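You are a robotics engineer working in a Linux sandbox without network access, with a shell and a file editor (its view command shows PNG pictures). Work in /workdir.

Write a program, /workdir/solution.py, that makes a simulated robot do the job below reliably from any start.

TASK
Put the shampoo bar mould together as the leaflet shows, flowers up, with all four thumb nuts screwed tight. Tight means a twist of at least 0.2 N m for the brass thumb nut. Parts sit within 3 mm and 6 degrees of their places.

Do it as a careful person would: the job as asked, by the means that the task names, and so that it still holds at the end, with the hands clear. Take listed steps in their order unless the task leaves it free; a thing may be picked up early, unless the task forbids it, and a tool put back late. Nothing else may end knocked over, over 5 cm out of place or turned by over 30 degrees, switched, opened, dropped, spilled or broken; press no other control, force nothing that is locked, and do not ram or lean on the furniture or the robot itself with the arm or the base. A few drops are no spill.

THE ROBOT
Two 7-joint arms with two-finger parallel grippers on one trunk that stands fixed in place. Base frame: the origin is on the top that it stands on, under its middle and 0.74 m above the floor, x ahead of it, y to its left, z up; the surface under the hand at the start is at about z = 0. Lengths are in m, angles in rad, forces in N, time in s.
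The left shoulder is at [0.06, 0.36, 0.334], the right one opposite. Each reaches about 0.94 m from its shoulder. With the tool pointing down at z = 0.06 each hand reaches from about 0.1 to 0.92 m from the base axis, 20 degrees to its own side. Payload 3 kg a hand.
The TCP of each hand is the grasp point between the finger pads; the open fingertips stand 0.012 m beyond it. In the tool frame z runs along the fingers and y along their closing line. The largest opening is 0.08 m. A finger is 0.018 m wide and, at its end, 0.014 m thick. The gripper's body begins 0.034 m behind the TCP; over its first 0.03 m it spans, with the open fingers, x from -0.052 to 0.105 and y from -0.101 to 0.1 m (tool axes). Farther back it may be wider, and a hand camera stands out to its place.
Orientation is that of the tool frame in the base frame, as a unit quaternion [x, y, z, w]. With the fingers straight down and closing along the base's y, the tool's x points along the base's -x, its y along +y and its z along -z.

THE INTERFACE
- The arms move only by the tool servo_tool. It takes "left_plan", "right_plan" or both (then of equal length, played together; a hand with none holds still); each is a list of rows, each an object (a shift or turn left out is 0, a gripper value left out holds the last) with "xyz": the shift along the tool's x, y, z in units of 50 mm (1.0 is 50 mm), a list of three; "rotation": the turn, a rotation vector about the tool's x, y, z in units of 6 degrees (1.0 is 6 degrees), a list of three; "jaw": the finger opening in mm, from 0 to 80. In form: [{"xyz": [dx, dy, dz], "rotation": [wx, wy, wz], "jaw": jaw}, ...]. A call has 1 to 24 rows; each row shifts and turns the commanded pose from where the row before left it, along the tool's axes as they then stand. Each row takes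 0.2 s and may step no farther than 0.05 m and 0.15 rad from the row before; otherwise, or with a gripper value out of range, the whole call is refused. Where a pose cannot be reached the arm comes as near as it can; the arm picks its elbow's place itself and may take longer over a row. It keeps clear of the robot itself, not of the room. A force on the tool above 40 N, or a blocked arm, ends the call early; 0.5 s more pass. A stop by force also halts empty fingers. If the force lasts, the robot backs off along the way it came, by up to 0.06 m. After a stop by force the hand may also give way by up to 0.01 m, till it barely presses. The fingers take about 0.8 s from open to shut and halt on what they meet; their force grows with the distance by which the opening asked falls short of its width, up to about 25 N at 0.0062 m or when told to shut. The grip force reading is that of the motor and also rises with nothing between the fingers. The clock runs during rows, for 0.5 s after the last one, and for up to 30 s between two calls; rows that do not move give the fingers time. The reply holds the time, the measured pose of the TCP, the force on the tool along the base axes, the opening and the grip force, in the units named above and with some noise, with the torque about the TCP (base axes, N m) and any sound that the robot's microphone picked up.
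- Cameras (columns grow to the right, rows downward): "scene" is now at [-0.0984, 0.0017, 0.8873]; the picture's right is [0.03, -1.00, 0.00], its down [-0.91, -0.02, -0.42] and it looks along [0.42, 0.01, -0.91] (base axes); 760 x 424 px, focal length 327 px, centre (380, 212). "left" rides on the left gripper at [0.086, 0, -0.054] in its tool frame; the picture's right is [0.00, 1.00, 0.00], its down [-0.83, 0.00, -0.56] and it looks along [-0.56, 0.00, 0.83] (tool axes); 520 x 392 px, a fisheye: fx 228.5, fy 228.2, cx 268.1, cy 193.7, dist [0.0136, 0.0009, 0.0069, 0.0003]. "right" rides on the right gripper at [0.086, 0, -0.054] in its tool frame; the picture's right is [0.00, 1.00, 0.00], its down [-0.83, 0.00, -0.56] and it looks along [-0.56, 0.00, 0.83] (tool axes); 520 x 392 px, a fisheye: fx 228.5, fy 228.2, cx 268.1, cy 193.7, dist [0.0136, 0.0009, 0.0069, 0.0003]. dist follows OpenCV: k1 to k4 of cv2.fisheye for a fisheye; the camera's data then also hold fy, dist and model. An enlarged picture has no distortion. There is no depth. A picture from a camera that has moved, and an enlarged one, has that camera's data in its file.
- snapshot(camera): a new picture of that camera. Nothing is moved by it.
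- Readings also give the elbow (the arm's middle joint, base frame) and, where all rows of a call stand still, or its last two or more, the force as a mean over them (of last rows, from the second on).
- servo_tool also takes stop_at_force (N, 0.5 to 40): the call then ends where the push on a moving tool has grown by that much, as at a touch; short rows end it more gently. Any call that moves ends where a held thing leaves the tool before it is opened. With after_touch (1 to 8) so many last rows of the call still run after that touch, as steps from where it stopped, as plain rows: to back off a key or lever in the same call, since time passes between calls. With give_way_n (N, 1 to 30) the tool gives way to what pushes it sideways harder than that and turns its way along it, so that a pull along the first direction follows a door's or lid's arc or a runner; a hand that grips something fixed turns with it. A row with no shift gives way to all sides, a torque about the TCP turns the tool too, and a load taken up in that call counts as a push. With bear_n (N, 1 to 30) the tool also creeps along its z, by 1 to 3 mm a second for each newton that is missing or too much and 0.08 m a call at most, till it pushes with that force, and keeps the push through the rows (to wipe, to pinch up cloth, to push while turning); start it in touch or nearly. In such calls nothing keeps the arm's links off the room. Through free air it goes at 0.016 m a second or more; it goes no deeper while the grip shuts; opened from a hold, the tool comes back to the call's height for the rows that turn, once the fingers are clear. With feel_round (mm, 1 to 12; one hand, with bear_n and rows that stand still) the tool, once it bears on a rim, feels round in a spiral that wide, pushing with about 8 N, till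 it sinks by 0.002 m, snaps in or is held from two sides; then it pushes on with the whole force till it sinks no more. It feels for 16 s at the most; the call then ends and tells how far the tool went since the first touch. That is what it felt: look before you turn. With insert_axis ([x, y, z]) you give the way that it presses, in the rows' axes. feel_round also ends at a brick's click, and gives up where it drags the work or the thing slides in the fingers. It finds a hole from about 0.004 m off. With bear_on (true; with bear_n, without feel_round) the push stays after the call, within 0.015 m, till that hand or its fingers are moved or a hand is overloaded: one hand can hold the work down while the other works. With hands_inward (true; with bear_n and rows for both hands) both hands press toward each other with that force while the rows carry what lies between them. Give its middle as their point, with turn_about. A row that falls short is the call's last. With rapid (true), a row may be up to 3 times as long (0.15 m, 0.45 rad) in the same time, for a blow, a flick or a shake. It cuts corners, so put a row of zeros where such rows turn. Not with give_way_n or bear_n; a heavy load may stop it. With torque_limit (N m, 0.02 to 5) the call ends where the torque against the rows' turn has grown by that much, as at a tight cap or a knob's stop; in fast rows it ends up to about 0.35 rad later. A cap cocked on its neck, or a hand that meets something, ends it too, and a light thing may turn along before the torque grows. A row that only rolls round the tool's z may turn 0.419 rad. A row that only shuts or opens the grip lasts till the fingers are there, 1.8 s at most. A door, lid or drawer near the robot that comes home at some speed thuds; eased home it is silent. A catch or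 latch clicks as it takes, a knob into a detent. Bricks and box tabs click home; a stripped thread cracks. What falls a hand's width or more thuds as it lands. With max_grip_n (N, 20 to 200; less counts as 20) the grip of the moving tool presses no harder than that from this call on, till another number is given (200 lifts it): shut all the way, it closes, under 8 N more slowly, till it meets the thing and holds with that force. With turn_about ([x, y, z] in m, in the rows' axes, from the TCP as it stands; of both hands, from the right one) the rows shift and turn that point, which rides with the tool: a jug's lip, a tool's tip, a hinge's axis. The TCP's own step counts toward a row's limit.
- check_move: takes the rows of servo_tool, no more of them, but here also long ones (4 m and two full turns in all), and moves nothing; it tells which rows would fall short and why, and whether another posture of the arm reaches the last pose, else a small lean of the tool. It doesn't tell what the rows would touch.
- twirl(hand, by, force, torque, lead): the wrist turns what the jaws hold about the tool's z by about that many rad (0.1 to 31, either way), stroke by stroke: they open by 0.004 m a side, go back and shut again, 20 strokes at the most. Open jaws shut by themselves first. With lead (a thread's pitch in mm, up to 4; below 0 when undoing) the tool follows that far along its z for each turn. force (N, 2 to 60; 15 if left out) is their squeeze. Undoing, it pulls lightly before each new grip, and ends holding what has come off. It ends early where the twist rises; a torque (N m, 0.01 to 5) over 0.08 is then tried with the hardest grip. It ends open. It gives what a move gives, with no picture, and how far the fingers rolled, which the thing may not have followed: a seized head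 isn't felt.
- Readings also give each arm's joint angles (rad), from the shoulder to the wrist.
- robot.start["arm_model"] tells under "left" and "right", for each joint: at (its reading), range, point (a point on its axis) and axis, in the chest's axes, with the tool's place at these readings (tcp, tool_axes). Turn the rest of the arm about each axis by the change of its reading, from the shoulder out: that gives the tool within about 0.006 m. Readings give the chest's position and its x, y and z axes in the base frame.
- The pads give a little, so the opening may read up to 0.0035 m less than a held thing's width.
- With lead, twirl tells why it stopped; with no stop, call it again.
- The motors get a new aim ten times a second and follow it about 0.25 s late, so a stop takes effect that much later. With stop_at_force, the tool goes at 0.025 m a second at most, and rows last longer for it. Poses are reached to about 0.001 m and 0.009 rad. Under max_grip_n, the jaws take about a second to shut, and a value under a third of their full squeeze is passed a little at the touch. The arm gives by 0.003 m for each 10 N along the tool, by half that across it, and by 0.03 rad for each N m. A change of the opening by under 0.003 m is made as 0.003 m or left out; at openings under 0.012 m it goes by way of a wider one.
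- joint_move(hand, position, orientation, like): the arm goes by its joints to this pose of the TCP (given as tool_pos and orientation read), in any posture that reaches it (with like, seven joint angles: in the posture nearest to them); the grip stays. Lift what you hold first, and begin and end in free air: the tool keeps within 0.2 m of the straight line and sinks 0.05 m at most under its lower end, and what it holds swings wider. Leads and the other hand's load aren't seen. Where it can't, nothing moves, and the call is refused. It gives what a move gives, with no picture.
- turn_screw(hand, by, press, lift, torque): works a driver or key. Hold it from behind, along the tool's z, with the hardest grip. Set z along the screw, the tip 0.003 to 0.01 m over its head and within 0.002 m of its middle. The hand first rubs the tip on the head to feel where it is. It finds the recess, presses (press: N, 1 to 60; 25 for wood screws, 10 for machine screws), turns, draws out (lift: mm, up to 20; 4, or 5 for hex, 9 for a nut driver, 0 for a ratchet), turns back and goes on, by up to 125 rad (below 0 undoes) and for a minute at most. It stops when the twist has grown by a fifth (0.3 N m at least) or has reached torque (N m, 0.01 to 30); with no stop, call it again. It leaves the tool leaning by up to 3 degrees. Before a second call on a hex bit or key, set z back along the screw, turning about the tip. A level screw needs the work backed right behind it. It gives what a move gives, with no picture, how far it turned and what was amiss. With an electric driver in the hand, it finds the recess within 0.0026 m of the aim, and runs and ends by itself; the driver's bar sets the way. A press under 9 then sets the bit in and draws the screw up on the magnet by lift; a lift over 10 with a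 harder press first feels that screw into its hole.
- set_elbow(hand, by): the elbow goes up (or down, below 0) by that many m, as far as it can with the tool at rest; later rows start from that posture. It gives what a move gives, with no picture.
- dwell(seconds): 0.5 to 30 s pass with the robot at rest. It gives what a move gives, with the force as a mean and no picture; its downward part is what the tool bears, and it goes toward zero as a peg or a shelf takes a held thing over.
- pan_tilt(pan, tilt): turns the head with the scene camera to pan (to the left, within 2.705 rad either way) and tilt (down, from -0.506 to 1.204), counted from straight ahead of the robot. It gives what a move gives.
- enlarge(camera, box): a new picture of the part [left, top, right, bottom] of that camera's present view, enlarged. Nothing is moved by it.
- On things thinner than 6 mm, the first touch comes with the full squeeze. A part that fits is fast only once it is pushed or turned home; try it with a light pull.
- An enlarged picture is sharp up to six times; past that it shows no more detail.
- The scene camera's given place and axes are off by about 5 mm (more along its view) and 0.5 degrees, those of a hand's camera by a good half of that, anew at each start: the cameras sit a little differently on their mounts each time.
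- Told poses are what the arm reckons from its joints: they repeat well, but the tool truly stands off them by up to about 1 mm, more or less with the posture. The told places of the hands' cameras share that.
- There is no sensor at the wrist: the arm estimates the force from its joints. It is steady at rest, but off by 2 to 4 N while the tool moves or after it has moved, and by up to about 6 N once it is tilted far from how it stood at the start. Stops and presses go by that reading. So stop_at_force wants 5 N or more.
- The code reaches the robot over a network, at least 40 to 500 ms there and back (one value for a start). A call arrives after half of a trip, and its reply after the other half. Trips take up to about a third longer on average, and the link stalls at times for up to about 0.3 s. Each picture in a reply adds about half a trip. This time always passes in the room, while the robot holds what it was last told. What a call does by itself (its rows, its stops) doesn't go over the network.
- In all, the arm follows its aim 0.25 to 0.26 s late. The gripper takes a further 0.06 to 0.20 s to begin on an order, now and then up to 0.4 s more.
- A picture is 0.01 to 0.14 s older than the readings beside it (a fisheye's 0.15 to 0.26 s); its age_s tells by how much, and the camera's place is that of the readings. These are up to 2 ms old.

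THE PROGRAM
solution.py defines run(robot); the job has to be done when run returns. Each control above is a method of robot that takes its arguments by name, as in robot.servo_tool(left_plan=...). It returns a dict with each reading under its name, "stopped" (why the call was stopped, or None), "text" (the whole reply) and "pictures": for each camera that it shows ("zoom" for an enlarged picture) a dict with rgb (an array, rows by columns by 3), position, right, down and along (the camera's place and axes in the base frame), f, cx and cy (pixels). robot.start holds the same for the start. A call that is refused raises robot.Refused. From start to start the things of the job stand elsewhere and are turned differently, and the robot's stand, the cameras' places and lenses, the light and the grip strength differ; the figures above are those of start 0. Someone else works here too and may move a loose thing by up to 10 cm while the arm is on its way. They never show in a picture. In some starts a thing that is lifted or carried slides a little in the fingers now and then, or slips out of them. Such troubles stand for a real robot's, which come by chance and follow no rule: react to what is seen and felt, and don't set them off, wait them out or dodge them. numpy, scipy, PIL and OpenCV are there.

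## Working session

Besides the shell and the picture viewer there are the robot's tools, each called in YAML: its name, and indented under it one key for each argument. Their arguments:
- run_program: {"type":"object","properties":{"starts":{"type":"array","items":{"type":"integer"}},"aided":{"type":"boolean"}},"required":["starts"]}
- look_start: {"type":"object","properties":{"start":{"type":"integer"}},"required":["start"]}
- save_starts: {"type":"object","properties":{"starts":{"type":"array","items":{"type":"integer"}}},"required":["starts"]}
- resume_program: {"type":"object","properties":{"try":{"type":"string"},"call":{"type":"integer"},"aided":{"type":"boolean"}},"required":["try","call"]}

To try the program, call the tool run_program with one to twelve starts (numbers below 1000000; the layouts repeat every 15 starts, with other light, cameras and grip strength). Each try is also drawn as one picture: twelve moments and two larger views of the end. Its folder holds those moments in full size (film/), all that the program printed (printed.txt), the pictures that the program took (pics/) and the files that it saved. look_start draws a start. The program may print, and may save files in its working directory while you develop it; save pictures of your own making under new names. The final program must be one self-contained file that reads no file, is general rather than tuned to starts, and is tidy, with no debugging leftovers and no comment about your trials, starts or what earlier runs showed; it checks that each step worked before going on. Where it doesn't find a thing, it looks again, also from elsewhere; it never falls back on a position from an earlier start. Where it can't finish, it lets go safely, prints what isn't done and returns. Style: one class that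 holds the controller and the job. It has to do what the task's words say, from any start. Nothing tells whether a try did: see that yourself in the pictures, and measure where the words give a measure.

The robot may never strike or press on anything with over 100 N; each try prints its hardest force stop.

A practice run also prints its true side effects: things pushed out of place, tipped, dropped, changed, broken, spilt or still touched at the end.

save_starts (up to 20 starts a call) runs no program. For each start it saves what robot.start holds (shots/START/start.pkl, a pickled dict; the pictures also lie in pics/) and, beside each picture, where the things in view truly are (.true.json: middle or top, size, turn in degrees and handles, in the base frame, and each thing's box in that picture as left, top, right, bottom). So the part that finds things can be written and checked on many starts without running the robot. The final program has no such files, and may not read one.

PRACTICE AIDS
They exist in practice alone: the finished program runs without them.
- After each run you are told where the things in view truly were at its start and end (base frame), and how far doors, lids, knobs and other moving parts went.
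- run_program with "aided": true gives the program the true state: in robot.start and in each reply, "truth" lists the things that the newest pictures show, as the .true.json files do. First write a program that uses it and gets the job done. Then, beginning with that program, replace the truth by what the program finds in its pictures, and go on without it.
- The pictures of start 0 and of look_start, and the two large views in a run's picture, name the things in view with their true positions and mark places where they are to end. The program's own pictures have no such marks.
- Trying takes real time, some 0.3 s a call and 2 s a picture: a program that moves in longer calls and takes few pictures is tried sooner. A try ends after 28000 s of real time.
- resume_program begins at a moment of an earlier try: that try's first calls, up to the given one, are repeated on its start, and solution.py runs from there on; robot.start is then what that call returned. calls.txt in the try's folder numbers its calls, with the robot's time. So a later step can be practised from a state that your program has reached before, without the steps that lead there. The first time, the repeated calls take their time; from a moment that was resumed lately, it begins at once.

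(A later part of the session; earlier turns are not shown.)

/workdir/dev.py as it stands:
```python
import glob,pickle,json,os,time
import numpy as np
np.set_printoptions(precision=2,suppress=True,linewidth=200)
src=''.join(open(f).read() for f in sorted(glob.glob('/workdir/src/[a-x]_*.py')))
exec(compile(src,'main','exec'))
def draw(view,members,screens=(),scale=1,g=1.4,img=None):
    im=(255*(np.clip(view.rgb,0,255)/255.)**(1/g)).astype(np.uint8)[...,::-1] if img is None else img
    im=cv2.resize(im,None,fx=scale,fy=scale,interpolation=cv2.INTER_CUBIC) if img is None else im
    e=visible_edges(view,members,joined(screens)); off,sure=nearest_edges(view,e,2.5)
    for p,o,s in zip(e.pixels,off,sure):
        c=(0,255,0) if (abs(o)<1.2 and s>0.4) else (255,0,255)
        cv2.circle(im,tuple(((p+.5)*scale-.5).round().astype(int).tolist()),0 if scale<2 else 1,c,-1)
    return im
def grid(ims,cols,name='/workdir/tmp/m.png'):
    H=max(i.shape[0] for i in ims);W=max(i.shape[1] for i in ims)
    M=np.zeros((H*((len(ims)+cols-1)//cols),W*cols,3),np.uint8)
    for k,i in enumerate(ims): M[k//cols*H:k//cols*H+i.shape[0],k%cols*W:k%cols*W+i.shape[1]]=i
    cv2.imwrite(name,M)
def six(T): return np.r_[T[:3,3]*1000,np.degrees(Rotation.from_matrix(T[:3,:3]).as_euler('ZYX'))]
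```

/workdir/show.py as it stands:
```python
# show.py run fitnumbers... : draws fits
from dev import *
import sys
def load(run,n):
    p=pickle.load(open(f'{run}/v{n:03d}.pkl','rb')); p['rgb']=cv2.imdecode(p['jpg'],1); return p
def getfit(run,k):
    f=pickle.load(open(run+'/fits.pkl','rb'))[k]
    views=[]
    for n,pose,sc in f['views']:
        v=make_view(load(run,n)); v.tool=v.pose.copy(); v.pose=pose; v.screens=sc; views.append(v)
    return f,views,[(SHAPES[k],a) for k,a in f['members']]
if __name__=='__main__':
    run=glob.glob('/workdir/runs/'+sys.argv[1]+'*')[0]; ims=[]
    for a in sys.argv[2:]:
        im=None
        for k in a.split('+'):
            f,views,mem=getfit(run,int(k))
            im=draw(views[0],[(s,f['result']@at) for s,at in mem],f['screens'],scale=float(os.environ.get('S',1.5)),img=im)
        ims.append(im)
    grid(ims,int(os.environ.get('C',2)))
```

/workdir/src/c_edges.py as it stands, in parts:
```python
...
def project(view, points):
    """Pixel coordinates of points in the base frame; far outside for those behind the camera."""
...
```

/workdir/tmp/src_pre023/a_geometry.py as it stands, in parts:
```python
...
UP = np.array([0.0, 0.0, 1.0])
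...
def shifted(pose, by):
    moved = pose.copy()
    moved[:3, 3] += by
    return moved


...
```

```bash
cd /workdir; awk '/TOPPLED long/{f=1} f{print} /DONE fill long divider/{exit}' runs/024_start150/log.txt | grep -v -E "find_part|find_base|^      (thumb|clamp|short)" | cut -c1-215 | head -90
```

```text
TOPPLED long divider
DONE <lambda>  fitted 6 call 15 t 410 real 116 s
  16 410.9s servo r [ 317.4  309.1  210.1 -179.9   -0.2   -0. ] w 59.8 F [-0.2 -0.3 -1.1] T [-0.04, 0.02, -0.03]  
  17 414.5s joint r [ 533.8 -387.   598.3    2.4    4.5    8.9] w 59.8 F [-0.3  0.4 -1.4] T [-0.1, -0.01, 0.05]  
SURVEY missing []
      fallen long divider [317.5 313.8   8.2   0.7   0.2  -0.1] truth-est [ 0.5  0.2 -0.2] yaw 0.3 tilt 90
TAKE fallen long divider [317.5 313.8   8.2   0.7   0.2  -0.1] right grip [ 27.    0.   13.3 180.    0.    0. ] to hand over
  23 431.6s joint r [ 344.5  314.6  210.1 -179.2   -0.1    0.3] w 59.8 F [-1.3 -0.8 -0.2] T [0.17, -0.1, 0.02]  
  24 433.4s servo r [ 344.9  313.9   81.2 -179.3   -0.2    0.2] w 67.8 F [ 0.  -0.9  0. ] T [0.11, -0.05, 0.14]  
    fit#34 v7 measure_loose fallen long divider [318.7 313.8   7.8   0.5  -0.2  -0.1] d [ 1.2  0.  -0.4 -0.1 -0.4 -0.2] sup 0.96 sure 0.93 n 197 truth-est [-0.6  0.2  0.2] yaw 0.5 tilt 90
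    fit#35 v7  fallen long divider [318.5 313.8   7.6   0.5  -0.3  -0.2] d [-0.1  0.  -0.1 -0.1 -0.1 -0. ] sup 0.96 sure 0.93 n 196 truth-est [-0.5  0.2  0.4] yaw 0.5 tilt 90
    fit#36 v7  fallen long divider [ 319.1  313.8    7.7 -179.5    0.2    0.1] d [-0.4  0.  -0.  -0.  -0.1 -0. ] sup 0.58 sure 0.33 n 181 truth-est [-1.1  0.2  0.3] yaw 0.5 tilt 90
    fit#37 v7  fallen long divider [ 330.9  313.9    7.7 -179.5    0.2    0.2] d [-3.8 -0.  -0.1  0.   0.1  0. ] sup 0.56 sure 0.31 n 189 truth-est [-12.9   0.1   0.3] yaw 0.5 tilt 90
    fit#38 v7  fallen long divider [ 320.2  313.8    7.8 -179.5   -0.     0.1] d [ 2.9 -0.   0.1  0.  -0.2  0. ] sup 0.58 sure 0.32 n 182 truth-est [-2.2  0.2  0.2] yaw 0.5 tilt 90
    fit#39 v7  fallen long divider [ 308.7  313.7    7.8 -179.5   -0.     0.2] d [ 6.3  0.   0.1  0.1 -0.2  0. ] sup 0.56 sure 0.32 n 188 truth-est [9.3 0.3 0.2] yaw 0.5 tilt 90
    fit#40 v7  fallen long divider [ 318.6  313.8    7.6 -179.5    0.2    0.1] d [-7.5 -0.  -0.1 -0.   0.  -0. ] sup 0.58 sure 0.33 n 180 truth-est [-0.6  0.2  0.4] yaw 0.5 tilt 90
  26 435.9s servo r [ 346.2  314.4   46.8 -179.3    0.3    0.3] w 59.8 F [-1.5 -0.4 -0.7] T [0.15, -0.24, 0.17]  
    fit#41 v8 measure_loose fallen long divider [318.6 313.8   7.9   0.5  -0.1   0. ] d [-0.1  0.   0.1  0.1  0.1 -0. ] sup 0.86 sure 0.76 n 229 truth-est [-0.6  0.2  0.1] yaw 0.5 tilt 90
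    fit#42 v8 measure_loose fallen long divider [318.6 313.8   7.9   0.5  -0.1   0. ] d [-0.1  0.   0.1  0.1  0.1 -0. ] sup 0.86 sure 0.76 n 229 truth-est [-0.6  0.2  0.1] yaw 0.5 tilt 90
    fit#43 v8  fallen long divider [318.6 313.8   7.9   0.5  -0.1   0.1] d [ 0.   0.   0.   0.1  0.  -0. ] sup 0.87 sure 0.77 n 229 truth-est [-0.6  0.2  0.1] yaw 0.5 tilt 90
    fit#44 v8  fallen long divider [ 322.6  313.9    8.  -179.5   -0.1   -0. ] d [-4.   0.   0.1 -0.  -0.2 -0. ] sup 0.54 sure 0.38 n 219 truth-est [-4.6  0.1  0. ] yaw 0.5 tilt 90
    fit#45 v8  fallen long divider [ 322.7  313.9    8.  -179.5   -0.1   -0. ] d [ 7.9  0.   0.1 -0.  -0.1  0. ] sup 0.53 sure 0.38 n 220 truth-est [-4.7  0.1 -0. ] yaw 0.5 tilt 90
    fit#46 v8  fallen long divider [ 322.7  313.9    8.  -179.5   -0.2   -0. ] d [ 3.9  0.   0.1 -0.  -0.1 -0. ] sup 0.53 sure 0.37 n 220 truth-est [-4.7  0.1 -0. ] yaw 0.5 tilt 90
    fit#47 v8  fallen long divider [ 322.6  313.9    8.  -179.5   -0.2   -0. ] d [-4.   0.   0.1 -0.  -0.1 -0. ] sup 0.53 sure 0.37 n 220 truth-est [-4.6  0.1 -0. ] yaw 0.5 tilt 90
    fit#48 v8  fallen long divider [ 318.6  313.8    8.  -179.5    0.    -0. ] d [-4.  -0.   0.   0.   0.1  0. ] sup 0.52 sure 0.37 n 224 truth-est [-0.6  0.2  0. ] yaw 0.5 tilt 90
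  28 438.6s servo r [ 345.9  314.7   21.9 -179.3    0.3    0.3] w 59.8 F [-1.  -0.9  0.7] T [0.24, -0.13, 0.13] {'stop_at_force': 8} 
  29 440.4s servo r [ 345.8  314.    21.4 -179.5    0.3   -0.1] w 45.2 F [ 0.  -1.3 -0.9] T [0.15, -0.11, 0.06]  
  30 442.0s servo r [ 345.6  314.2   36.6 -179.5    0.3   -0.1] w 45.2 F [-0.6 -1.1 -2. ] T [0.11, 0.09, 0.04] {'stop_at_force': 15} 
  31 443.2s servo r [ 345.4  313.9   81.9 -179.7    0.3    0. ] w 45.2 F [-0.9 -0.7 -1.7] T [0.05, -0.03, 0.02]  
HANDOVER fallen long divider right
  32 444.7s servo r [ 345.6  313.9  210.6 -179.7    0.3    0. ] w 45.2 F [-2.4 -0.6 -0.6] T [-0.04, -0.19, -0.04]  
  33 449.0s joint r [420.   -0.1 320.5   0.3   0.1  44.8] w 45.2 F [ 1.  -2.5 -2.1] T [-0.04, -0.03, -0.01]  
    fit#49 v9 measure_held fallen long divider [ 447.7    9.5  310.6 -179.5    0.2  -44.6] d [-0.8 -0.2  0.3  0.2 -0.2 -0.3] sup 0.69 sure 0.70 n 207 truth-est [0.3 0.9 0.9] yaw -0.5 tilt 45
    fit#50 v9 measure_held fallen long divider [ 447.7    9.5  310.6 -179.5    0.2  -44.6] d [-0.8 -0.2  0.3  0.2 -0.2 -0.3] sup 0.69 sure 0.70 n 207 truth-est [0.3 0.9 0.9] yaw -0.5 tilt 45
    fit#51 v9 measure_held fallen long divider [ 447.7    9.5  310.6 -179.5    0.2  -44.6] d [-0.8 -0.2  0.3  0.2 -0.2 -0.3] sup 0.69 sure 0.70 n 207 truth-est [0.3 0.9 0.9] yaw -0.5 tilt 45
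  35 452.2s joint l [474.  104.6 409.    0.1  -0.1 -45. ] w 60.2 F [-1.2  0.4 -0.9] T [-0.09, 0.25, -0.06]  
  36 453.7s servo l [474.   52.5 355.4   0.4  -0.2 -45.4] w 18.2 F [-1.   0.6 -1.7] T [-0.14, 0.12, -0.01]  
  37 456.9s servo l [474.4  19.9 323.5   0.4  -0.1 -45.4] w 18.2 F [-0.8  0.  -0.9] T [-0.05, 0.19, 0.01] {'stop_at_force': 8} 
  38 458.2s servo l [474.4  19.9 323.5   0.4  -0.2 -45.3] w 4.0 F [-0.7  0.1 -1.1] T [0.02, 0.16, 0.04]  
  39 459.6s servo r [420.1  -0.1 320.   -0.1   0.1  45.3] w 59.2 F [ 0.9 -2.2 -1.2] T [-0.18, -0.09, 0.01]  
  40 461.4s servo r [419.8 -85.2 405.   -0.2   0.2  45.2] w 59.2 F [ 0.7 -1.3 -2.7] T [-0.03, -0.11, -0.02]  
  41 464.1s joint r [ 534.3 -387.7  598.6    2.3    4.6    9.1] w 59.2 F [-0.7 -0.2 -0.1] T [0.06, -0.15, 0.06]  
HANDED long divider [-27.    0.   39.8 180.    0.    0. ]
  42 466.6s joint l [332.6  97.2 209.5 -13.4  -0.3   0. ] w 4.0 F [ 0.1 -0.5  0. ] T [-0.06, 0.08, -0.04]  
    fit#52 v10 measure_base base [306.7 103.8   8.2 -13.4  -0.   -0. ] d [-0.5  0.3 -0.  -0.  -0.  -0.1] sup 0.62 sure 0.60 n 784 truth-est [ 0.3  0.1 -0.1] yaw 0.4 tilt 0
    fit#53 v10 measure_base base [306.7 103.8   8.2 -13.4  -0.1  -0.1] d [-0.5  0.3 -0.3 -0.   0.2 -0.1] sup 0.62 sure 0.60 n 783 truth-est [ 0.3  0.1 -0.2] yaw 0.4 tilt 0
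    fit#54 v10 measure_base base [306.7 103.8   8.2 -13.4  -0.1  -0.1] d [-0.5  0.3 -0.3 -0.   0.2 -0.1] sup 0.62 sure 0.60 n 783 truth-est [ 0.3  0.1 -0.2] yaw 0.4 tilt 0
    fit#55 v10 measure_held long divider [306.7 103.1 169.9 166.6   0.2   0. ] d [-0.3 -0.2 -0.3 -0.1  0.   0.1] sup 0.93 sure 0.72 n 92 truth-est [0.4 0.9 1.2] yaw 0.4 tilt 0
    fit#56 v10 measure_held long divider [306.6 103.1 170.4 166.6   0.4   0. ] d [-0.1 -0.2 -0.8 -0.  -0.1  0.1] sup 0.94 sure 0.72 n 94 truth-est [0.6 0.9 0.7] yaw 0.4 tilt 0
    fit#57 v10 measure_held long divider [306.5 103.1 170.4 166.6   0.4   0. ] d [-0.1 -0.2 -0.8 -0.  -0.2  0.1] sup 0.94 sure 0.72 n 94 truth-est [0.6 0.9 0.7] yaw 0.4 tilt 0
  44 469.5s servo l [332.1  97.9 119.8 -13.3  -0.4  -0.1] w 4.0 F [ 0.7 -0.1 -0.1] T [-0.13, 0.04, -0.03]  
    fit#58 v11 measure_base base [306.2 104.3   8.7 -13.3  -0.    0.1] d [-0.5  0.4  0.5  0.  -0.   0.1] sup 0.54 sure 0.50 n 862 truth-est [ 0.8 -0.2 -0.6] yaw 0.3 tilt 0
    fit#59 v11 measure_base base [306.3 104.3   8.6 -13.3  -0.    0.2] d [-0.4  0.5  0.4  0.2 -0.1  0.1] sup 0.54 sure 0.51 n 863 truth-est [ 0.8 -0.2 -0.6] yaw 0.3 tilt 0
    fit#60 v11 measure_base base [306.3 104.3   8.6 -13.3  -0.    0.2] d [-0.4  0.5  0.4  0.2 -0.1  0.1] sup 0.54 sure 0.50 n 863 truth-est [ 0.8 -0.2 -0.6] yaw 0.3 tilt 0
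    fit#61 v11 measure_held long divider [306.  103.8  80.7 166.7  -0.2   0. ] d [-0.1 -0.2 -0.8 -0.1  0.4  0. ] sup 0.95 sure 0.70 n 92 truth-est [-0.   0.2  0.4] yaw 0.3 tilt 0
    fit#62 v11 measure_held long divider [305.4 103.9  81.4 166.7  -0.2   0.1] d [ 0.5 -0.3 -1.5 -0.   0.5  0. ] sup 0.95 sure 0.71 n 92 truth-est [ 0.5  0.1 -0.3] yaw 0.3 tilt 0
    fit#63 v11 measure_held long divider [305.4 103.9  81.4 166.7  -0.2   0.1] d [ 0.5 -0.3 -1.5 -0.   0.4  0. ] sup 0.95 sure 0.71 n 92 truth-est [ 0.5  0.1 -0.3] yaw 0.3 tilt 0
  46 471.6s servo l [331.8  98.1 117.5 -13.3  -0.2  -0.1] w 4.0 F [ 0.8  0.  -0.2] T [-0.13, 0.08, -0.03]  
  47 477.2s servo l [332.4  98.6  67.4 -13.3  -0.4  -0.1] w 4.0 F [ 0.5  1.1 -0.7] T [-0.22, 0.06, -0.04] {'stop_at_force': 8} 
    fit#64 v12 measure_base base [306.5 104.4   8.8 -13.5  -0.    0. ] d [ 0.2  0.2  0.6 -0.  -0.  -0.1] sup 0.49 sure 0.44 n 593 truth-est [ 0.6 -0.4 -0.7] yaw 0.5 tilt 0
    fit#65 v12 measure_base base [306.5 104.4   8.8 -13.5  -0.1   0. ] d [ 0.3  0.2  0.2 -0.  -0.  -0.2] sup 0.49 sure 0.44 n 593 truth-est [ 0.6 -0.4 -0.8] yaw 0.5 tilt 0
    fit#66 v12 measure_base base [306.5 104.4   8.8 -13.5  -0.    0. ] d [ 0.3  0.2  0.2 -0.  -0.  -0.2] sup 0.49 sure 0.44 n 593 truth-est [ 0.6 -0.4 -0.8] yaw 0.5 tilt 0
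MISHAP the base isn't where it was [([0.306, 0.105, 0.051], 167.0, 0)]
  49 479.8s servo l [332.6  98.7 210.4 -13.2  -0.2  -0.1] w 4.0 F [-0.3  0.6 -1.3] T [-0.17, -0.08, -0.02]  
  50 482.8s joint l [533.6 386.9 598.3  -2.6   4.5  -8.8] w 4.0 F [ 0.   0.6 -0.8] T [-0.1, -0.01, -0.12]  
SURVEY missing []
  56 492.5s joint l [333.   98.1 209.7 -13.2  -0.6  -0.2] w 4.0 F [-0.6  0.8  0.3] T [-0.02, 0.01, -0.04]  
    fit#76 v17 measure_base base [306.7 103.9   8.4 -13.4  -0.   -0. ] d [-0.6  0.3  0.2 -0.   0.  -0.1] sup 0.61 sure 0.60 n 779 truth-est [ 0.3  0.  -0.3] yaw 0.4 tilt 0
    fit#77 v17 measure_base base [306.7 103.9   8.4 -13.4  -0.   -0.1] d [-0.6  0.3  0.  -0.1  0.2 -0.1] sup 0.62 sure 0.60 n 780 truth-est [ 0.3  0.  -0.3] yaw 0.4 tilt 0
    fit#78 v17 measure_base base [306.7 103.9   8.4 -13.4  -0.   -0.1] d [-0.6  0.3  0.  -0.1  0.2 -0.1] sup 0.62 sure 0.60 n 779 truth-est [ 0.3  0.  -0.3] yaw 0.4 tilt 0
    fit#79 v17 measure_held long divider [307.7 103.7 169.9 166.8   0.5   0.1] d [-0.7 -0.2 -0.3 -0.1  0.1  0.1] sup 0.94 sure 0.79 n 92 truth-est [0.5 0.2 0.2] yaw 0.2 tilt 1
    fit#80 v17 measure_held long divider [307.7 103.7 170.5 166.8   1.    0.1] d [-0.6 -0.2 -0.9 -0.  -0.4  0.1] sup 0.95 sure 0.81 n 92 truth-est [ 0.7  0.2 -0.4] yaw 0.2 tilt 1
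    fit#81 v17 measure_held long divider [307.7 103.6 170.6 166.8   1.1   0.1] d [-0.7 -0.2 -1.  -0.  -0.4  0.1] sup 0.95 sure 0.81 n 92 truth-est [ 0.7  0.2 -0.5] yaw 0.2 tilt 1
  58 495.5s servo l [332.3  98.3 120.4 -13.1  -0.4  -0.1] w 4.0 F [-0.1  0.2 -0.6] T [-0.03, -0.02, 0.03]  
    fit#82 v18 measure_base base [306.1 104.3   8.8 -13.4  -0.    0.1] d [-0.5  0.4  0.6  0.1 -0.   0.1] sup 0.53 sure 0.49 n 860 truth-est [ 0.9 -0.3 -0.7] yaw 0.4 tilt 0
    fit#83 v18 measure_base base [306.2 104.4   8.7 -13.3  -0.1   0.3] d [-0.5  0.5  0.4  0.3 -0.1  0.1] sup 0.53 sure 0.50 n 861 truth-est [ 0.9 -0.2 -0.7] yaw 0.3 tilt 0
    fit#84 v18 measure_base base [306.2 104.4   8.7 -13.3  -0.1   0.3] d [-0.5  0.5  0.4  0.3 -0.1  0.1] sup 0.53 sure 0.50 n 861 truth-est [ 0.9 -0.2 -0.7] yaw 0.3 tilt 0
    fit#85 v18 measure_held long divider [306.3 104.1  81.2 166.8  -0.   -0. ] d [-0.1 -0.2 -0.7 -0.   0.4  0. ] sup 0.95 sure 0.80 n 92 truth-est [ 0.7 -0.1 -0.1] yaw 0.2 tilt 0
    fit#86 v18 measure_held long divider [305.9 104.2  82.  166.8   0.1  -0. ] d [ 0.3 -0.2 -1.6 -0.   0.2  0. ] sup 0.97 sure 0.91 n 92 truth-est [ 1.2 -0.2 -0.9] yaw 0.2 tilt 0
    fit#87 v18 measure_held long divider [305.9 104.2  82.  166.8   0.2   0. ] d [ 0.3 -0.2 -1.6 -0.   0.2  0. ] sup 0.97 sure 0.91 n 92 truth-est [ 1.2 -0.2 -0.9] yaw 0.2 tilt 0
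  60 497.6s servo l [332.2  98.5 117.2 -13.1  -0.3   0. ] w 4.0 F [-0.3  0.1 -0.2] T [-0.04, -0.04, 0.0]  
  61 503.2s servo l [332.3  98.7  67.5 -13.1  -0.3   0. ] w 4.0 F [-0.2  1.5  0.1] T [-0.17, 0.02, -0.02] {'stop_at_force': 8} 
    fit#88 v19 measure_base base [306.2 104.5   8.9 -13.4  -0.1   0.1] d [ 0.1  0.2  0.7  0.1 -0.1 -0.1] sup 0.52 sure 0.49 n 608 truth-est [ 0.9 -0.4 -0.8] yaw 0.4 tilt 0
    fit#89 v19 measure_base base [306.3 104.5   8.9 -13.4  -0.2   0.2] d [ 0.2  0.2  0.2  0.1 -0.2 -0.1] sup 0.51 sure 0.48 n 608 truth-est [ 0.9 -0.3 -0.9] yaw 0.4 tilt 0
    fit#90 v19 measure_base base [306.3 104.5   8.9 -13.4  -0.1   0.2] d [ 0.2  0.2  0.2  0.1 -0.2 -0.1] sup 0.51 sure 0.48 n 608 truth-est [ 0.9 -0.3 -0.9] yaw 0.4 tilt 0
    fit#91 v19 measure_held long divider [306.2 104.5  28.3 166.8  -0.   -0.1] d [-0.  -0.2 -0.7 -0.1  0.3  0.1] sup 0.94 sure 0.71 n 92 truth-est [ 0.8  0.5 -0.2] yaw 0.2 tilt 0
    fit#92 v19 measure_held long divider [305.7 104.7  29.  166.8   0.   -0. ] d [ 0.5 -0.2 -1.5 -0.1  0.3  0.1] sup 0.94 sure 0.71 n 92 truth-est [ 1.4  0.4 -0.9] yaw 0.2 tilt 0
    fit#93 v19 measure_held long divider [305.7 104.7  29.1 166.8   0.   -0. ] d [ 0.5 -0.2 -1.5 -0.1  0.3  0.1] sup 0.94 sure 0.71 n 92 truth-est [ 1.4  0.4 -1. ] yaw 0.2 tilt 0
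  63 505.5s servo l [332.3  98.8  67.5 -13.1  -0.3   0. ] w 18.0 F [-0.2  1.5  0.4] T [-0.16, 0.03, -0.02]  
  64 507.2s servo l [332.   98.4 127.  -13.2  -0.3   0. ] w 18.0 F [ 0.5  1.  -0.6] T [-0.11, 0.14, 0.06]  
```

```bash
cd /workdir && export PYTHONPATH=$PYTHONPATH:.:tmp OMP_NUM_THREADS=1; python - <<'EOF'
import pickle
for run,ns in (('023',(17,)),('024',(1,2,3,6,10))):
  for n in ns:
    t=pickle.load(open(f'runs/{run}_start150/v{n:03d}.pkl','rb'))['truth']
    print(run,n,[(x['centre'],x['tilt']) for x in t or [] if x['name']=='long wall'])
EOF
head -8 runs/024_start150/log.txt | cut -c1-200; awk '/TOPPLED short/{f=1} f{print} /MISHAP/&&f{exit}' runs/024_start150/log.txt | grep -v -E "find_base|^      (thumb|clamp)| servo | joint " | cut -c1-215 | head -60; cat tmp/sv.py
```

```text
023 17 [([0.293, 0.048, 0.051], 0), ([0.321, 0.161, 0.051], 0)]
024 1 [([0.293, 0.048, 0.051], 0), ([0.307, 0.164, 0.074], 0)]
024 2 [([0.293, 0.048, 0.051], 0), ([0.307, 0.164, 0.074], 0)]
024 3 [([0.293, 0.048, 0.051], 0), ([0.307, 0.164, 0.074], 0)]
024 6 [([0.293, 0.048, 0.051], 0), ([0.307, 0.164, 0.074], 0)]
024 10 [([0.293, 0.048, 0.051], 0), ([0.307, 0.164, 0.074], 0)]
TAKE long divider [493.8 109.8   8.2  90.2  -0.1  -0.4] right grip [ 0.   0.  45.8  0.   0.   0. ] roll 6 cost 8.5 open 18/18 drop 0.0 goal [ 317.4  309.5    8.2 -179.9    0.     0. ]
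  1 387.2s servo r [361.1 150.  209.3 -13.3   0.4  -0.3] w 25.6 F [-1.2 -0.8 -2. ] T [0.21, -0.11, -0.01]  
  2 390.8s joint r [487.  109.4 210.3  90.3  -0.1  -6.4] w 25.6 F [-0.7 -0.6  0.1] T [0.17, -0.05, -0.06]  
  3 392.4s servo r [487.  109.6 113.3  90.3  -0.1  -6.4] w 25.6 F [ 0.4 -0.6  0.5] T [0.18, 0.07, 0.05]  
    fit#0 v1 measure_loose long divider [493.7 109.1   8.   90.1  -0.   -0.4] d [-0.8  0.1 -0.2  0.   0.1 -0.2] sup 0.87 sure 0.85 n 139 truth-est [-0.5  0.9  0.1] yaw -0.1 tilt 0
  5 394.6s servo r [491.3 109.3  79.   90.3  -0.1  -6.4] w 17.6 F [-1.4 -1.3 -0.1] T [0.06, -0.14, 0.13]  
    fit#1 v2 measure_loose long divider [493.3 109.5   8.1  90.1  -0.2  -0.1] d [ 0.4  0.3  0.1  0.2 -0.1  0.1] sup 0.80 sure 0.76 n 166 truth-est [-0.3  0.6  0. ] yaw -0.1 tilt 0
    fit#2 v2 measure_loose long divider [493.3 109.4   8.1  90.1  -0.2  -0.1] d [ 0.4  0.3  0.1  0.3 -0.1  0.1] sup 0.80 sure 0.76 n 166 truth-est [-0.3  0.6  0. ] yaw -0.1 tilt 0
TOPPLED short divider
DONE <lambda>  fitted 7 call 78 t 528 real 72 s
    fit#108 v23,24,25,26 find_part thumb nut [ 242.3 -322.2    0.     0.    -0.    -0. ] d [ 4.3 -4.2  0.  -0.  -0.   0. ] sup 0.80 sure 0.68 n 43 truth-est [-2.3  2.2 -0. ] yaw -72.0 tilt 0
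    fit#109 v23,24,25,26 find_part thumb nut [269.8 -46.5   8.2  -0.   -0.   -0. ] d [ 1.8 -0.5  0.  -0.  -0.  -0. ] sup 0.81 sure 0.74 n 75 truth-est [-0.8  1.5 -0.2] yaw -5.0 tilt 0
    fit#110 v23,24,25,26 find_part thumb nut [ 122. -138.    0.    0.   -0.   -0.] d [ 2. -2.  0. -0. -0.  0.] sup 0.82 sure 0.78 n 39 truth-est [-1.  2. -0.] yaw 20.0 tilt 0
    fit#111 v23,24,25,26 find_part thumb nut [ 125.4 -243.3    0.    -0.    -0.    -0. ] d [ 3.4 -3.3  0.  -0.  -0.  -0. ] sup 0.80 sure 0.70 n 37 truth-est [-0.4  2.3 -0. ] yaw 83.0 tilt 0
    fit#112 v23,24,25,26 find_part clamp bar [ 308.6 -151.5    8.1   90.2    0.    -0.2] d [ 0.5  3.4 -0.1 -0.2  0.   0.2] sup 0.87 sure 0.86 n 475 truth-est [-0.6  1.5 -0.1] yaw -0.2 tilt 0
    fit#113 v23,24,25,26 find_part clamp bar [ 432.1 -224.9    8.2    0.1    0.    -0.1] d [-1.9  3.1 -0.  -0.1  0.   0.1] sup 0.42 sure 0.30 n 231 truth-est [-124.1   74.9   -0.2] yaw 89.9 tilt 0
    fit#114 v23,24,25,26 find_part clamp bar [457.3 498.4   8.2 162.2   0.1  -0.2] d [ 0.8 -0.2 -0.  -0.2  0.1  0.2] sup 0.84 sure 0.82 n 241 truth-est [ 0.7 -0.4 -0.2] yaw -0.2 tilt 0
    fit#115 v23,24,25,26 find_part short divider [ 429.2 -253.5    8.2    0.1   -0.    -0.1] d [-8.8  2.5 -0.  -0.1 -0.   0.1] sup 0.86 sure 0.83 n 177 truth-est [-1.2  1.5  0.3] yaw -0.1 tilt 0
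    fit#116 v23,24,25,26 find_part short divider [ 421.7 -208.2    8.1    0.1    0.3    0. ] d [-8.3  9.8 -0.1  0.   0.3  0.1] sup 0.49 sure 0.45 n 176 truth-est [ 11.2 -18.8  -9.6] yaw -0.1 tilt 68
    fit#117 v23,24,25,26 find_part short divider [ 421.5 -208.2    8.2    0.     0.5    0. ] d [ 9.8  0.   0.   0.   0.2 -0.1] sup 0.49 sure 0.46 n 176 truth-est [ 11.4 -18.8  -9.7] yaw -0.0 tilt 68
    fit#118 v23,24,25,26 find_part short divider [ 421.5 -208.2    8.1    0.     0.5    0. ] d [ 4.8  0.  -0.   0.   0.2 -0.1] sup 0.49 sure 0.45 n 176 truth-est [ 11.3 -18.8  -9.6] yaw -0.0 tilt 68
    fit#119 v23,24,25,26 find_part short divider [ 421.6 -208.2    8.     0.     0.5    0. ] d [-5.1  0.  -0.   0.   0.2 -0.1] sup 0.49 sure 0.45 n 176 truth-est [ 11.2 -18.8  -9.5] yaw -0.0 tilt 68
    fit#120 v23,24,25,26 find_part short divider [ 421.7 -208.2    8.     0.     0.5    0. ] d [-10.   -0.   -0.1   0.    0.2  -0.1] sup 0.49 sure 0.45 n 176 truth-est [ 11.2 -18.8  -9.5] yaw -0.0 tilt 68
    fit#121 v23,24,25,26 find_part short divider [ 441.9 -229.2    8.2   15.9   -0.     0.1] d [ 3.5 -2.   0.   0.1 -0.   3.9] sup 0.27 sure 0.26 n 184 truth-est [-8.9  2.2 -9.7] yaw -15.9 tilt 68
    fit#122 v23,24,25,26 find_part short divider [ 439.6 -248.8    8.2    0.1    0.1    0.6] d [ -8.4 -12.8  -0.    0.6   0.1   0.1] sup 0.60 sure 0.47 n 176 truth-est [-11.6  -3.    0.3] yaw -0.1 tilt 0
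    fit#123 v23,24,25,26 find_part short divider [ 428.9 -253.4    8.2    0.1    0.1    0.1] d [-0.7 -4.5 -0.  -0.5  0.  -0. ] sup 0.85 sure 0.82 n 151 truth-est [-1.   1.4  0.3] yaw -0.1 tilt 0
    fit#124 v23,24,25,26 find_part short divider [ 429.  -253.4    8.2    0.1    0.1    0.1] d [-5.6 -4.5 -0.  -0.5 -0.   0. ] sup 0.84 sure 0.82 n 149 truth-est [-1.   1.4  0.3] yaw -0.1 tilt 0
    fit#125 v23,24,25,26 find_part short divider [ 439.7 -253.3    8.1    0.     0.2    0.1] d [-4.9 -4.5 -0.  -0.4  0.1 -0. ] sup 0.66 sure 0.52 n 144 truth-est [-11.7   1.4   0.4] yaw -0.0 tilt 0
    fit#126 v23,24,25,26 find_part short divider [ 439.7 -253.3    8.1    0.     0.3    0.1] d [-9.9 -4.5 -0.1 -0.4  0.2 -0. ] sup 0.65 sure 0.52 n 142 truth-est [-11.8   1.4   0.4] yaw -0.0 tilt 0
    fit#127 v23,24,25,26 find_part short divider [ 26.4  35.5  -0.  168.9   0.    0. ] d [11.6  1.  -0.   0.   0.   0.9] sup 0.41 sure 0.38 n 90 truth-est [ 406.6 -262.5   -1.5] yaw 11.1 tilt 68
    fit#128 v23,24,25,26 find_part short divider [ -1.4  52.8   0.  153.9  -0.   -0. ] d [-0.2 -1.   0.  -0.  -0.   0.9] sup 0.30 sure 0.27 n 93 truth-est [ 434.4 -279.8   -1.5] yaw 26.1 tilt 68
    fit#129 v23,24,25,26 find_part short divider [ 499.9 -208.2    8.2   -0.8    0.1    0.1] d [-2.1  9.8 -0.   0.1  0.1 -0.8] sup 0.24 sure 0.17 n 169 truth-est [-66.9 -18.7  -9.7] yaw 0.8 tilt 68
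    fit#130 v23,24,25,26 find_part short divider [ 371.1 -235.4    8.2  171.5    0.1    0. ] d [ 9.6  9.  -0.   0.   0.1  0.5] sup 0.30 sure 0.25 n 198 truth-est [ 56.9 -16.6   0.3] yaw 8.5 tilt 0
    fit#131 v23,24,25,26 find_part short divider [ 59.5  23.3  -0.  154.1  -0.    0. ] d [ 1.9 -2.7 -0.   0.  -0.   1.1] sup 0.28 sure 0.22 n 81 truth-est [ 373.5 -250.3   -1.5] yaw 25.9 tilt 68
    fit#132 v23,24,25,26 find_part short divider [ 13.1 -33.3  -0.    4.9   0.   -0. ] d [ 1.8 12.7 -0.  -0.   0.   1.9] sup 0.40 sure 0.23 n 61 truth-est [ 419.9 -193.7   -1.5] yaw -4.9 tilt 68
    fit#133 v23,24,25,26 find_part short divider [ 349.7 -207.2   14.   178.8   -6.9    0.1] d [12.5 -8.1 -0.3  0.   0.2  1.8] sup 0.24 sure 0.22 n 223 truth-est [ 81.2 -19.8 -15.4] yaw 1.2 tilt 68
    fit#134 v23,24,25,26 find_part short divider [ 494.9 -214.1    8.2   29.9   -0.     0. ] d [-10.9  -0.7  -0.    0.   -0.   -0.1] sup 0.18 sure 0.17 n 185 truth-est [-61.9 -12.9  -9.7] yaw -29.9 tilt 68
    fit#135 v23,24,25,26 find_part short divider [ 434.1 -243.6    8.2   31.7    0.     0.1] d [-0.4  3.1 -0.   0.1  0.   1.7] sup 0.27 sure 0.24 n 168 truth-est [-6.1 -8.4  0.3] yaw -31.7 tilt 0
    fit#136 v23,24,25,26 find_part short divider [ 439.3 -276.2   35.1   26.6   38.6  -42.6] d [ -8.4 -20.7   2.   -1.4  10.1  -2.3] sup 0.17 sure 0.16 n 62 truth-est [-13.1  10.  -19.2] yaw -26.6 tilt 0
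    fit#137 v23,24,25,26 find_part short divider [ 424.7 -257.9   43.2   18.8   48.2  -11.3] d [-1.9 -0.3  1.8 -7.2  8.4 -3.4] sup 0.22 sure 0.18 n 138 truth-est [ -7.7  -1.4 -28.6] yaw -18.8 tilt 0
    fit#138 v23,24,25,26 find_part short divider [ 350.2 -207.6   14.3   -0.5    6.4   -0.6] d [-9.2  7.  -0.3 -0.6 -1.  -3.4] sup 0.26 sure 0.25 n 220 truth-est [ 80.8 -19.6 -15.6] yaw 0.5 tilt 68
    fit#139 v23,24,25,26 find_part short divider [ 368.9 -237.2   14.5  177.9   -7.4   -0.3] d [-6.4 12.8  0.3 -0.3 -0.5  3.9] sup 0.28 sure 0.24 n 216 truth-est [ 56.9 -14.6  -5.8] yaw 2.1 tilt 0
    fit#140 v23,24,25,26 find_part short divider [ 334.9 -208.1   17.     3.6   10.9    0.8] d [ 1.7 -4.   0.2  0.9  0.9  0.5] sup 0.22 sure 0.19 n 249 truth-est [ 94.8 -18.9 -18.2] yaw -3.6 tilt 68
    fit#141 v23,24,25,26 find_part short divider [280.  193.3  27.8 166.6   0.2  -0. ] d [-3.8 -8.7  0.1 -0.  -0.   1.6] sup 0.34 sure 0.20 n 246 truth-est [ 153.1 -420.4  -29.3] yaw 13.4 tilt 68
    fit#142 v23,24,25,26 find_part short divider [267.9 195.3  55.3 176.6 -27.1  -9.4] d [-1.7 -7.5 -0.9 -8.9  6.9  6.7] sup 0.50 sure 0.36 n 249 truth-est [ 157.4 -419.   -54.7] yaw 3.4 tilt 68
    fit#143 v23,24,25,26 find_part short divider [261.3 199.2  58.5 178.9 -32.4 -22.2] d [  0.1 -10.7   0.2 -18.7   3.1   1. ] sup 0.60 sure 0.39 n 292 truth-est [ 163.2 -419.4  -56.2] yaw 1.1 tilt 68
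    fit#144 v23,24,25,26 find_part short divider [274.7 178.7  73.8 166.4   0.5  -0.1] d [-1.1  2.  -0.  -0.1  0.   1.4] sup 0.39 sure 0.26 n 269 truth-est [ 158.4 -405.7  -75.3] yaw 13.6 tilt 68
    fit#145 v23,24,25,26 find_part short divider [269.7 203.3  53.3 179.3 -32.8 -22.3] d [ 0.1 -4.2  0.1 -0.1 -0.4  0.3] sup 0.64 sure 0.45 n 271 truth-est [ 154.6 -423.5  -50.9] yaw 0.7 tilt 68
    fit#146 v23,24,25,26 find_part short divider [259.9 200.7  54.9 176.7 -27.6 -20.9] d [ 5.6 -1.5 -0.9  1.2  4.8 -1.6] sup 0.51 sure 0.45 n 221 truth-est [ 165.9 -421.   -53.4] yaw 3.3 tilt 68
    fit#147 v23,24,25,26 find_part short divider [256.9 199.5  60.4 176.9 -28.1 -21. ] d [ 0.1 -0.2 -0.8  1.1  4.3 -1.4] sup 0.51 sure 0.45 n 222 truth-est [ 168.7 -419.8  -58.8] yaw 3.1 tilt 68
    fit#148 v23,24,25,26 find_part short divider [251.6 197.2  62.7 174.5 -29.6 -12.8] d [ 1.2  2.2 -1.2  8.2  2.5  0.4] sup 0.30 sure 0.28 n 156 truth-est [ 173.3 -419.5  -61.5] yaw 5.5 tilt 68
    fit#149 v23,24,25,26 find_part short divider [ 332.9 -213.7   16.8   13.1   10.3    7.4] d [-2.  -0.8  0.   0.1  0.6  1.1] sup 0.16 sure 0.13 n 266 truth-est [ 96.5 -11.8 -17.8] yaw -13.1 tilt 68
    fit#150 v23,24,25,26 find_part fallen short divider [ 451.8 -233.6    8.3   -6.3   -0.1    0. ] d [ 9.8 -3.6  0.1 -0.  -0.1 -6.3] sup 0.34 sure 0.25 n 72 truth-est [-18.8   6.6   5.7] yaw 6.3 tilt 68
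    fit#151 v23,24,25,26 find_part fallen short divider [ 445.4 -235.9   18.4   -3.2    0.1    0. ] d [ 3.4 -5.9  0.1 -0.  -0.  -3.2] sup 0.25 sure 0.18 n 57 truth-est [-12.4   8.9  -4.4] yaw 3.2 tilt 68
    fit#152 v23,24,25,26 find_part fallen short divider [ 448.  -227.9   14.9   -0.4    2.4   22.7] d [ 6.  -3.7  0.2  1.   2.3 -0.4] sup 0.59 sure 0.44 n 189 truth-est [-15.    1.7  -0.7] yaw 0.4 tilt 68
    fit#153 v23,24,25,26 find_part fallen short divider [ 451.5 -231.7   14.8    0.8   -2.7  -19.8] d [ 9.5  4.1  0.2  1.9 -2.6  0.8] sup 0.49 sure 0.34 n 158 truth-est [-18.4   4.   -0.7] yaw -0.8 tilt 68
    fit#154 v23,24,25,26 find_part fallen short divider [ 440.1 -227.2   31.7    0.5   -1.2  -39.9] d [-1.9  9.1 -0.2  0.7 -1.2  0.5] sup 0.55 sure 0.40 n 75 truth-est [ -7.   -1.1 -17.3] yaw -0.5 tilt 68
    fit#155 v23,24,25,26 find_part fallen short divider [ 447.5 -227.7   15.6   -0.5    2.6   22.8] d [ 9.5  0.2  0.3  0.1  0.3 -0.1] sup 0.59 sure 0.44 n 188 truth-est [-14.6   1.5  -1.4] yaw 0.5 tilt 68
    fit#156 v23,24,25,26 find_part fallen short divider [ 447.7 -227.8   15.2   -0.4    2.5   22.8] d [ 4.8  0.1  0.1  0.1  0.2 -0.1] sup 0.59 sure 0.44 n 188 truth-est [-14.8   1.6  -1.1] yaw 0.4 tilt 68
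    fit#157 v23,24,25,26 find_part fallen short divider [ 448.2 -228.    14.6   -0.4    2.4   22.7] d [-4.8 -0.1 -0.1 -0.   0.1 -0. ] sup 0.59 sure 0.44 n 189 truth-est [-15.3   1.8  -0.4] yaw 0.4 tilt 68
    fit#158 v23,24,25,26 find_part fallen short divider [ 448.4 -228.1   14.3   -0.4    2.4   22.7] d [-9.5 -0.2 -0.2 -0.   0.   0. ] sup 0.59 sure 0.44 n 189 truth-est [-15.5   1.9  -0.1] yaw 0.4 tilt 68
    fit#159 v23,24,25,26 find_part fallen short divider [ 376.2 -226.7    8.2   -2.3    0.1    0. ] d [ 0.2  3.3 -0.   0.   0.1 -2.3] sup 0.42 sure 0.42 n 81 truth-est [56.8 -0.3  5.8] yaw 2.3 tilt 68
    fit#160 v23,24,25,26 find_part fallen short divider [ 367.4 -237.3   19.1   -1.4    1.    -0.3] d [-8.6 -7.3 -0.1  0.   0.  -1.4] sup 0.22 sure 0.21 n 74 truth-est [ 60.6 -14.7   4.9] yaw 1.4 tilt 0
    fit#161 v23,24,25,26 find_part fallen short divider [ 367.9 -231.    16.5   -1.5    3.   -23.8] d [-8.   4.7 -0.3 -0.9  0.9 -1.4] sup 0.40 sure 0.35 n 85 truth-est [ 60.  -21.8   7.6] yaw 1.5 tilt 0
    fit#162 v23,24,25,26 find_part fallen short divider [ 366.5 -226.8   31.6   -0.7    0.6  -43.1] d [-9.5  9.5 -0.3 -2.6  0.7 -0.6] sup 0.34 sure 0.31 n 105 truth-est [ 61.5 -26.5  -7. ] yaw 0.7 tilt 0
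    fit#163 v23,24,25,26 find_part fallen short divider [ 502.4 -239.     8.2  175.9   -0.     0. ] d [ 5.3  7.3 -0.   0.  -0.  -1.1] sup 0.17 sure 0.12 n 82 truth-est [-69.4  12.    5.8] yaw 4.1 tilt 68
    fit#164 v23,24,25,26 find_part fallen short divider [ 523.8 -240.5   12.1  179.   -10.6    0.3] d [-16.6   7.6   0.6   0.3  -0.7   2.1] sup 0.21 sure 0.16 n 89 truth-est [-91.2  13.5   1.9] yaw 1.0 tilt 68
    fit#165 v23,24,25,26 find_part fallen short divider [ 507.5 -228.1   28.3  177.9   -9.2   36.5] d [  0.5 -10.1  -0.2  -4.    6.5  -0. ] sup 0.27 sure 0.22 n 111 truth-est [-74.8  -0.1 -13.9] yaw 2.1 tilt 68
# sv.py rundir view numbers : raw views
from show import *
run=glob.glob('/workdir/runs/'+sys.argv[1]+'*')[0]
ims=[]
for n in sys.argv[2:]:
    p=load(run,int(n)); im=(255*(p['rgb']/255.)**(1/1.4)).astype(np.uint8)[...,::-1].copy()
    s=float(os.environ.get('S',1)); im=cv2.resize(im,None,fx=s,fy=s,interpolation=cv2.INTER_AREA if s<1 else cv2.INTER_CUBIC)
    cv2.putText(im,n,(5,20),0,0.7,(0,255,255),2); ims.append(im)
grid(ims,int(os.environ.get('C',3)))
```

```bash
cd /workdir && export PYTHONPATH=$PYTHONPATH:.:tmp OMP_NUM_THREADS=1; grep -E "fallen short divider" runs/024_start150/log.txt | grep -E "tilt 68" | awk '{for(i=1;i<=NF;i++) if($i=="sure" && $(i+1)>0.45) print}' | cut -c1-200 | head -12; grep -n -E "^(TAKE|DONE|MISHAP|SURVEY)" runs/024_start150/log.txt | tail -16 | cut -c1-140; cat > tmp/v24.py <<'EOF'
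from show import *
run='runs/024_start150'; ims=[]
f,views,mem=getfit(run,152)
for v in views:
    c=project(v,np.array([0.433,-0.227,0.016]))
    if np.all((c>40)&(c<v.size-40)):
        for P in (shifted(f['result'],UP),f['result']):
            im=draw(v,[(mem[0][0],P)],f['screens'],scale=3); c3=(c*3).astype(int); ims.append(im[max(c3[1]-250,0):c3[1]+250,max(c3[0]-200,0):c3[0]+200])
grid(ims,4)
EOF
python tmp/v24.py
```

```text
    fit#392 v31,32,33,34 find_part fallen short divider [ 433.  -221.8    8.6 -179.8   -0.1   -0.1] d [-1.2  3.8  0.4 -0.1 -0.1  3.2] sup 0.67 sure 0.57 n 205 truth-est [-0.  -5.2  5.4] yaw -0.2 tilt 
    fit#393 v31,32,33,34 find_part fallen short divider [ 433.2 -226.7   15.2  179.3    1.2  -29.6] d [-1.7  9.6 -2.3 -2.3  2.7  2.3] sup 0.96 sure 0.94 n 189 truth-est [-0.1  0.7 -0.9] yaw 0.7 tilt 6
    fit#394 v31,32,33,34 find_part fallen short divider [ 433.2 -227.1   17.1 -179.9   -0.1    0.4] d [-1.9 14.1 -1.1 -0.1 -0.   3.1] sup 0.82 sure 0.79 n 208 truth-est [-0.2  0.1 -3.1] yaw -0.1 tilt 
    fit#395 v31,32,33,34 find_part fallen short divider [ 433.1 -226.7   14.5  179.8    0.3  -21.3] d [-1.4  4.4 -1.2  0.8  1.5  2.8] sup 0.95 sure 0.93 n 149 truth-est [-0.1  0.5 -0.4] yaw 0.2 tilt 6
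169:DONE fill long divider fitted 7 call 65 t 507 real 571 s
170:TAKE short divider [ 429.  -206.4    8.2    0.2   -0.1   -0.3] left grip [14.  0. 29.  0.  0.  0.] roll 0 cost 1.3 open 18/18 drop 0.0 g
192:DONE <lambda>  fitted 7 call 78 t 528 real 72 s
493:SURVEY missing []
502:MISHAP no short divider is found that can be taken [([0.433, -0.227, 0.016], 0.0, 68), ([0.428, -0.252, 0.026], 0.0, 0)]
517:SURVEY missing []
526:MISHAP no short divider is found that can be taken [([0.433, -0.227, 0.016], 0.0, 68), ([0.428, -0.252, 0.026], 0.0, 0)]
535:SURVEY missing []
544:MISHAP no short divider is found that can be taken [([0.433, -0.227, 0.016], 0.0, 68), ([0.428, -0.252, 0.026], 0.0, 0)]
553:SURVEY missing []
562:MISHAP no short divider is found that can be taken [([0.433, -0.227, 0.016], 0.0, 68), ([0.428, -0.252, 0.026], 0.0, 0)]
571:SURVEY missing []
580:MISHAP no short divider is found that can be taken [([0.433, -0.227, 0.016], 0.0, 68), ([0.428, -0.252, 0.026], 0.0, 0)]
589:SURVEY missing []
598:MISHAP no short divider is found that can be taken [([0.433, -0.227, 0.016], 0.0, 68), ([0.428, -0.252, 0.026], 0.0, 0)]
599:DONE fill short divider fitted 7 call 129 t 611 real 103 s
```

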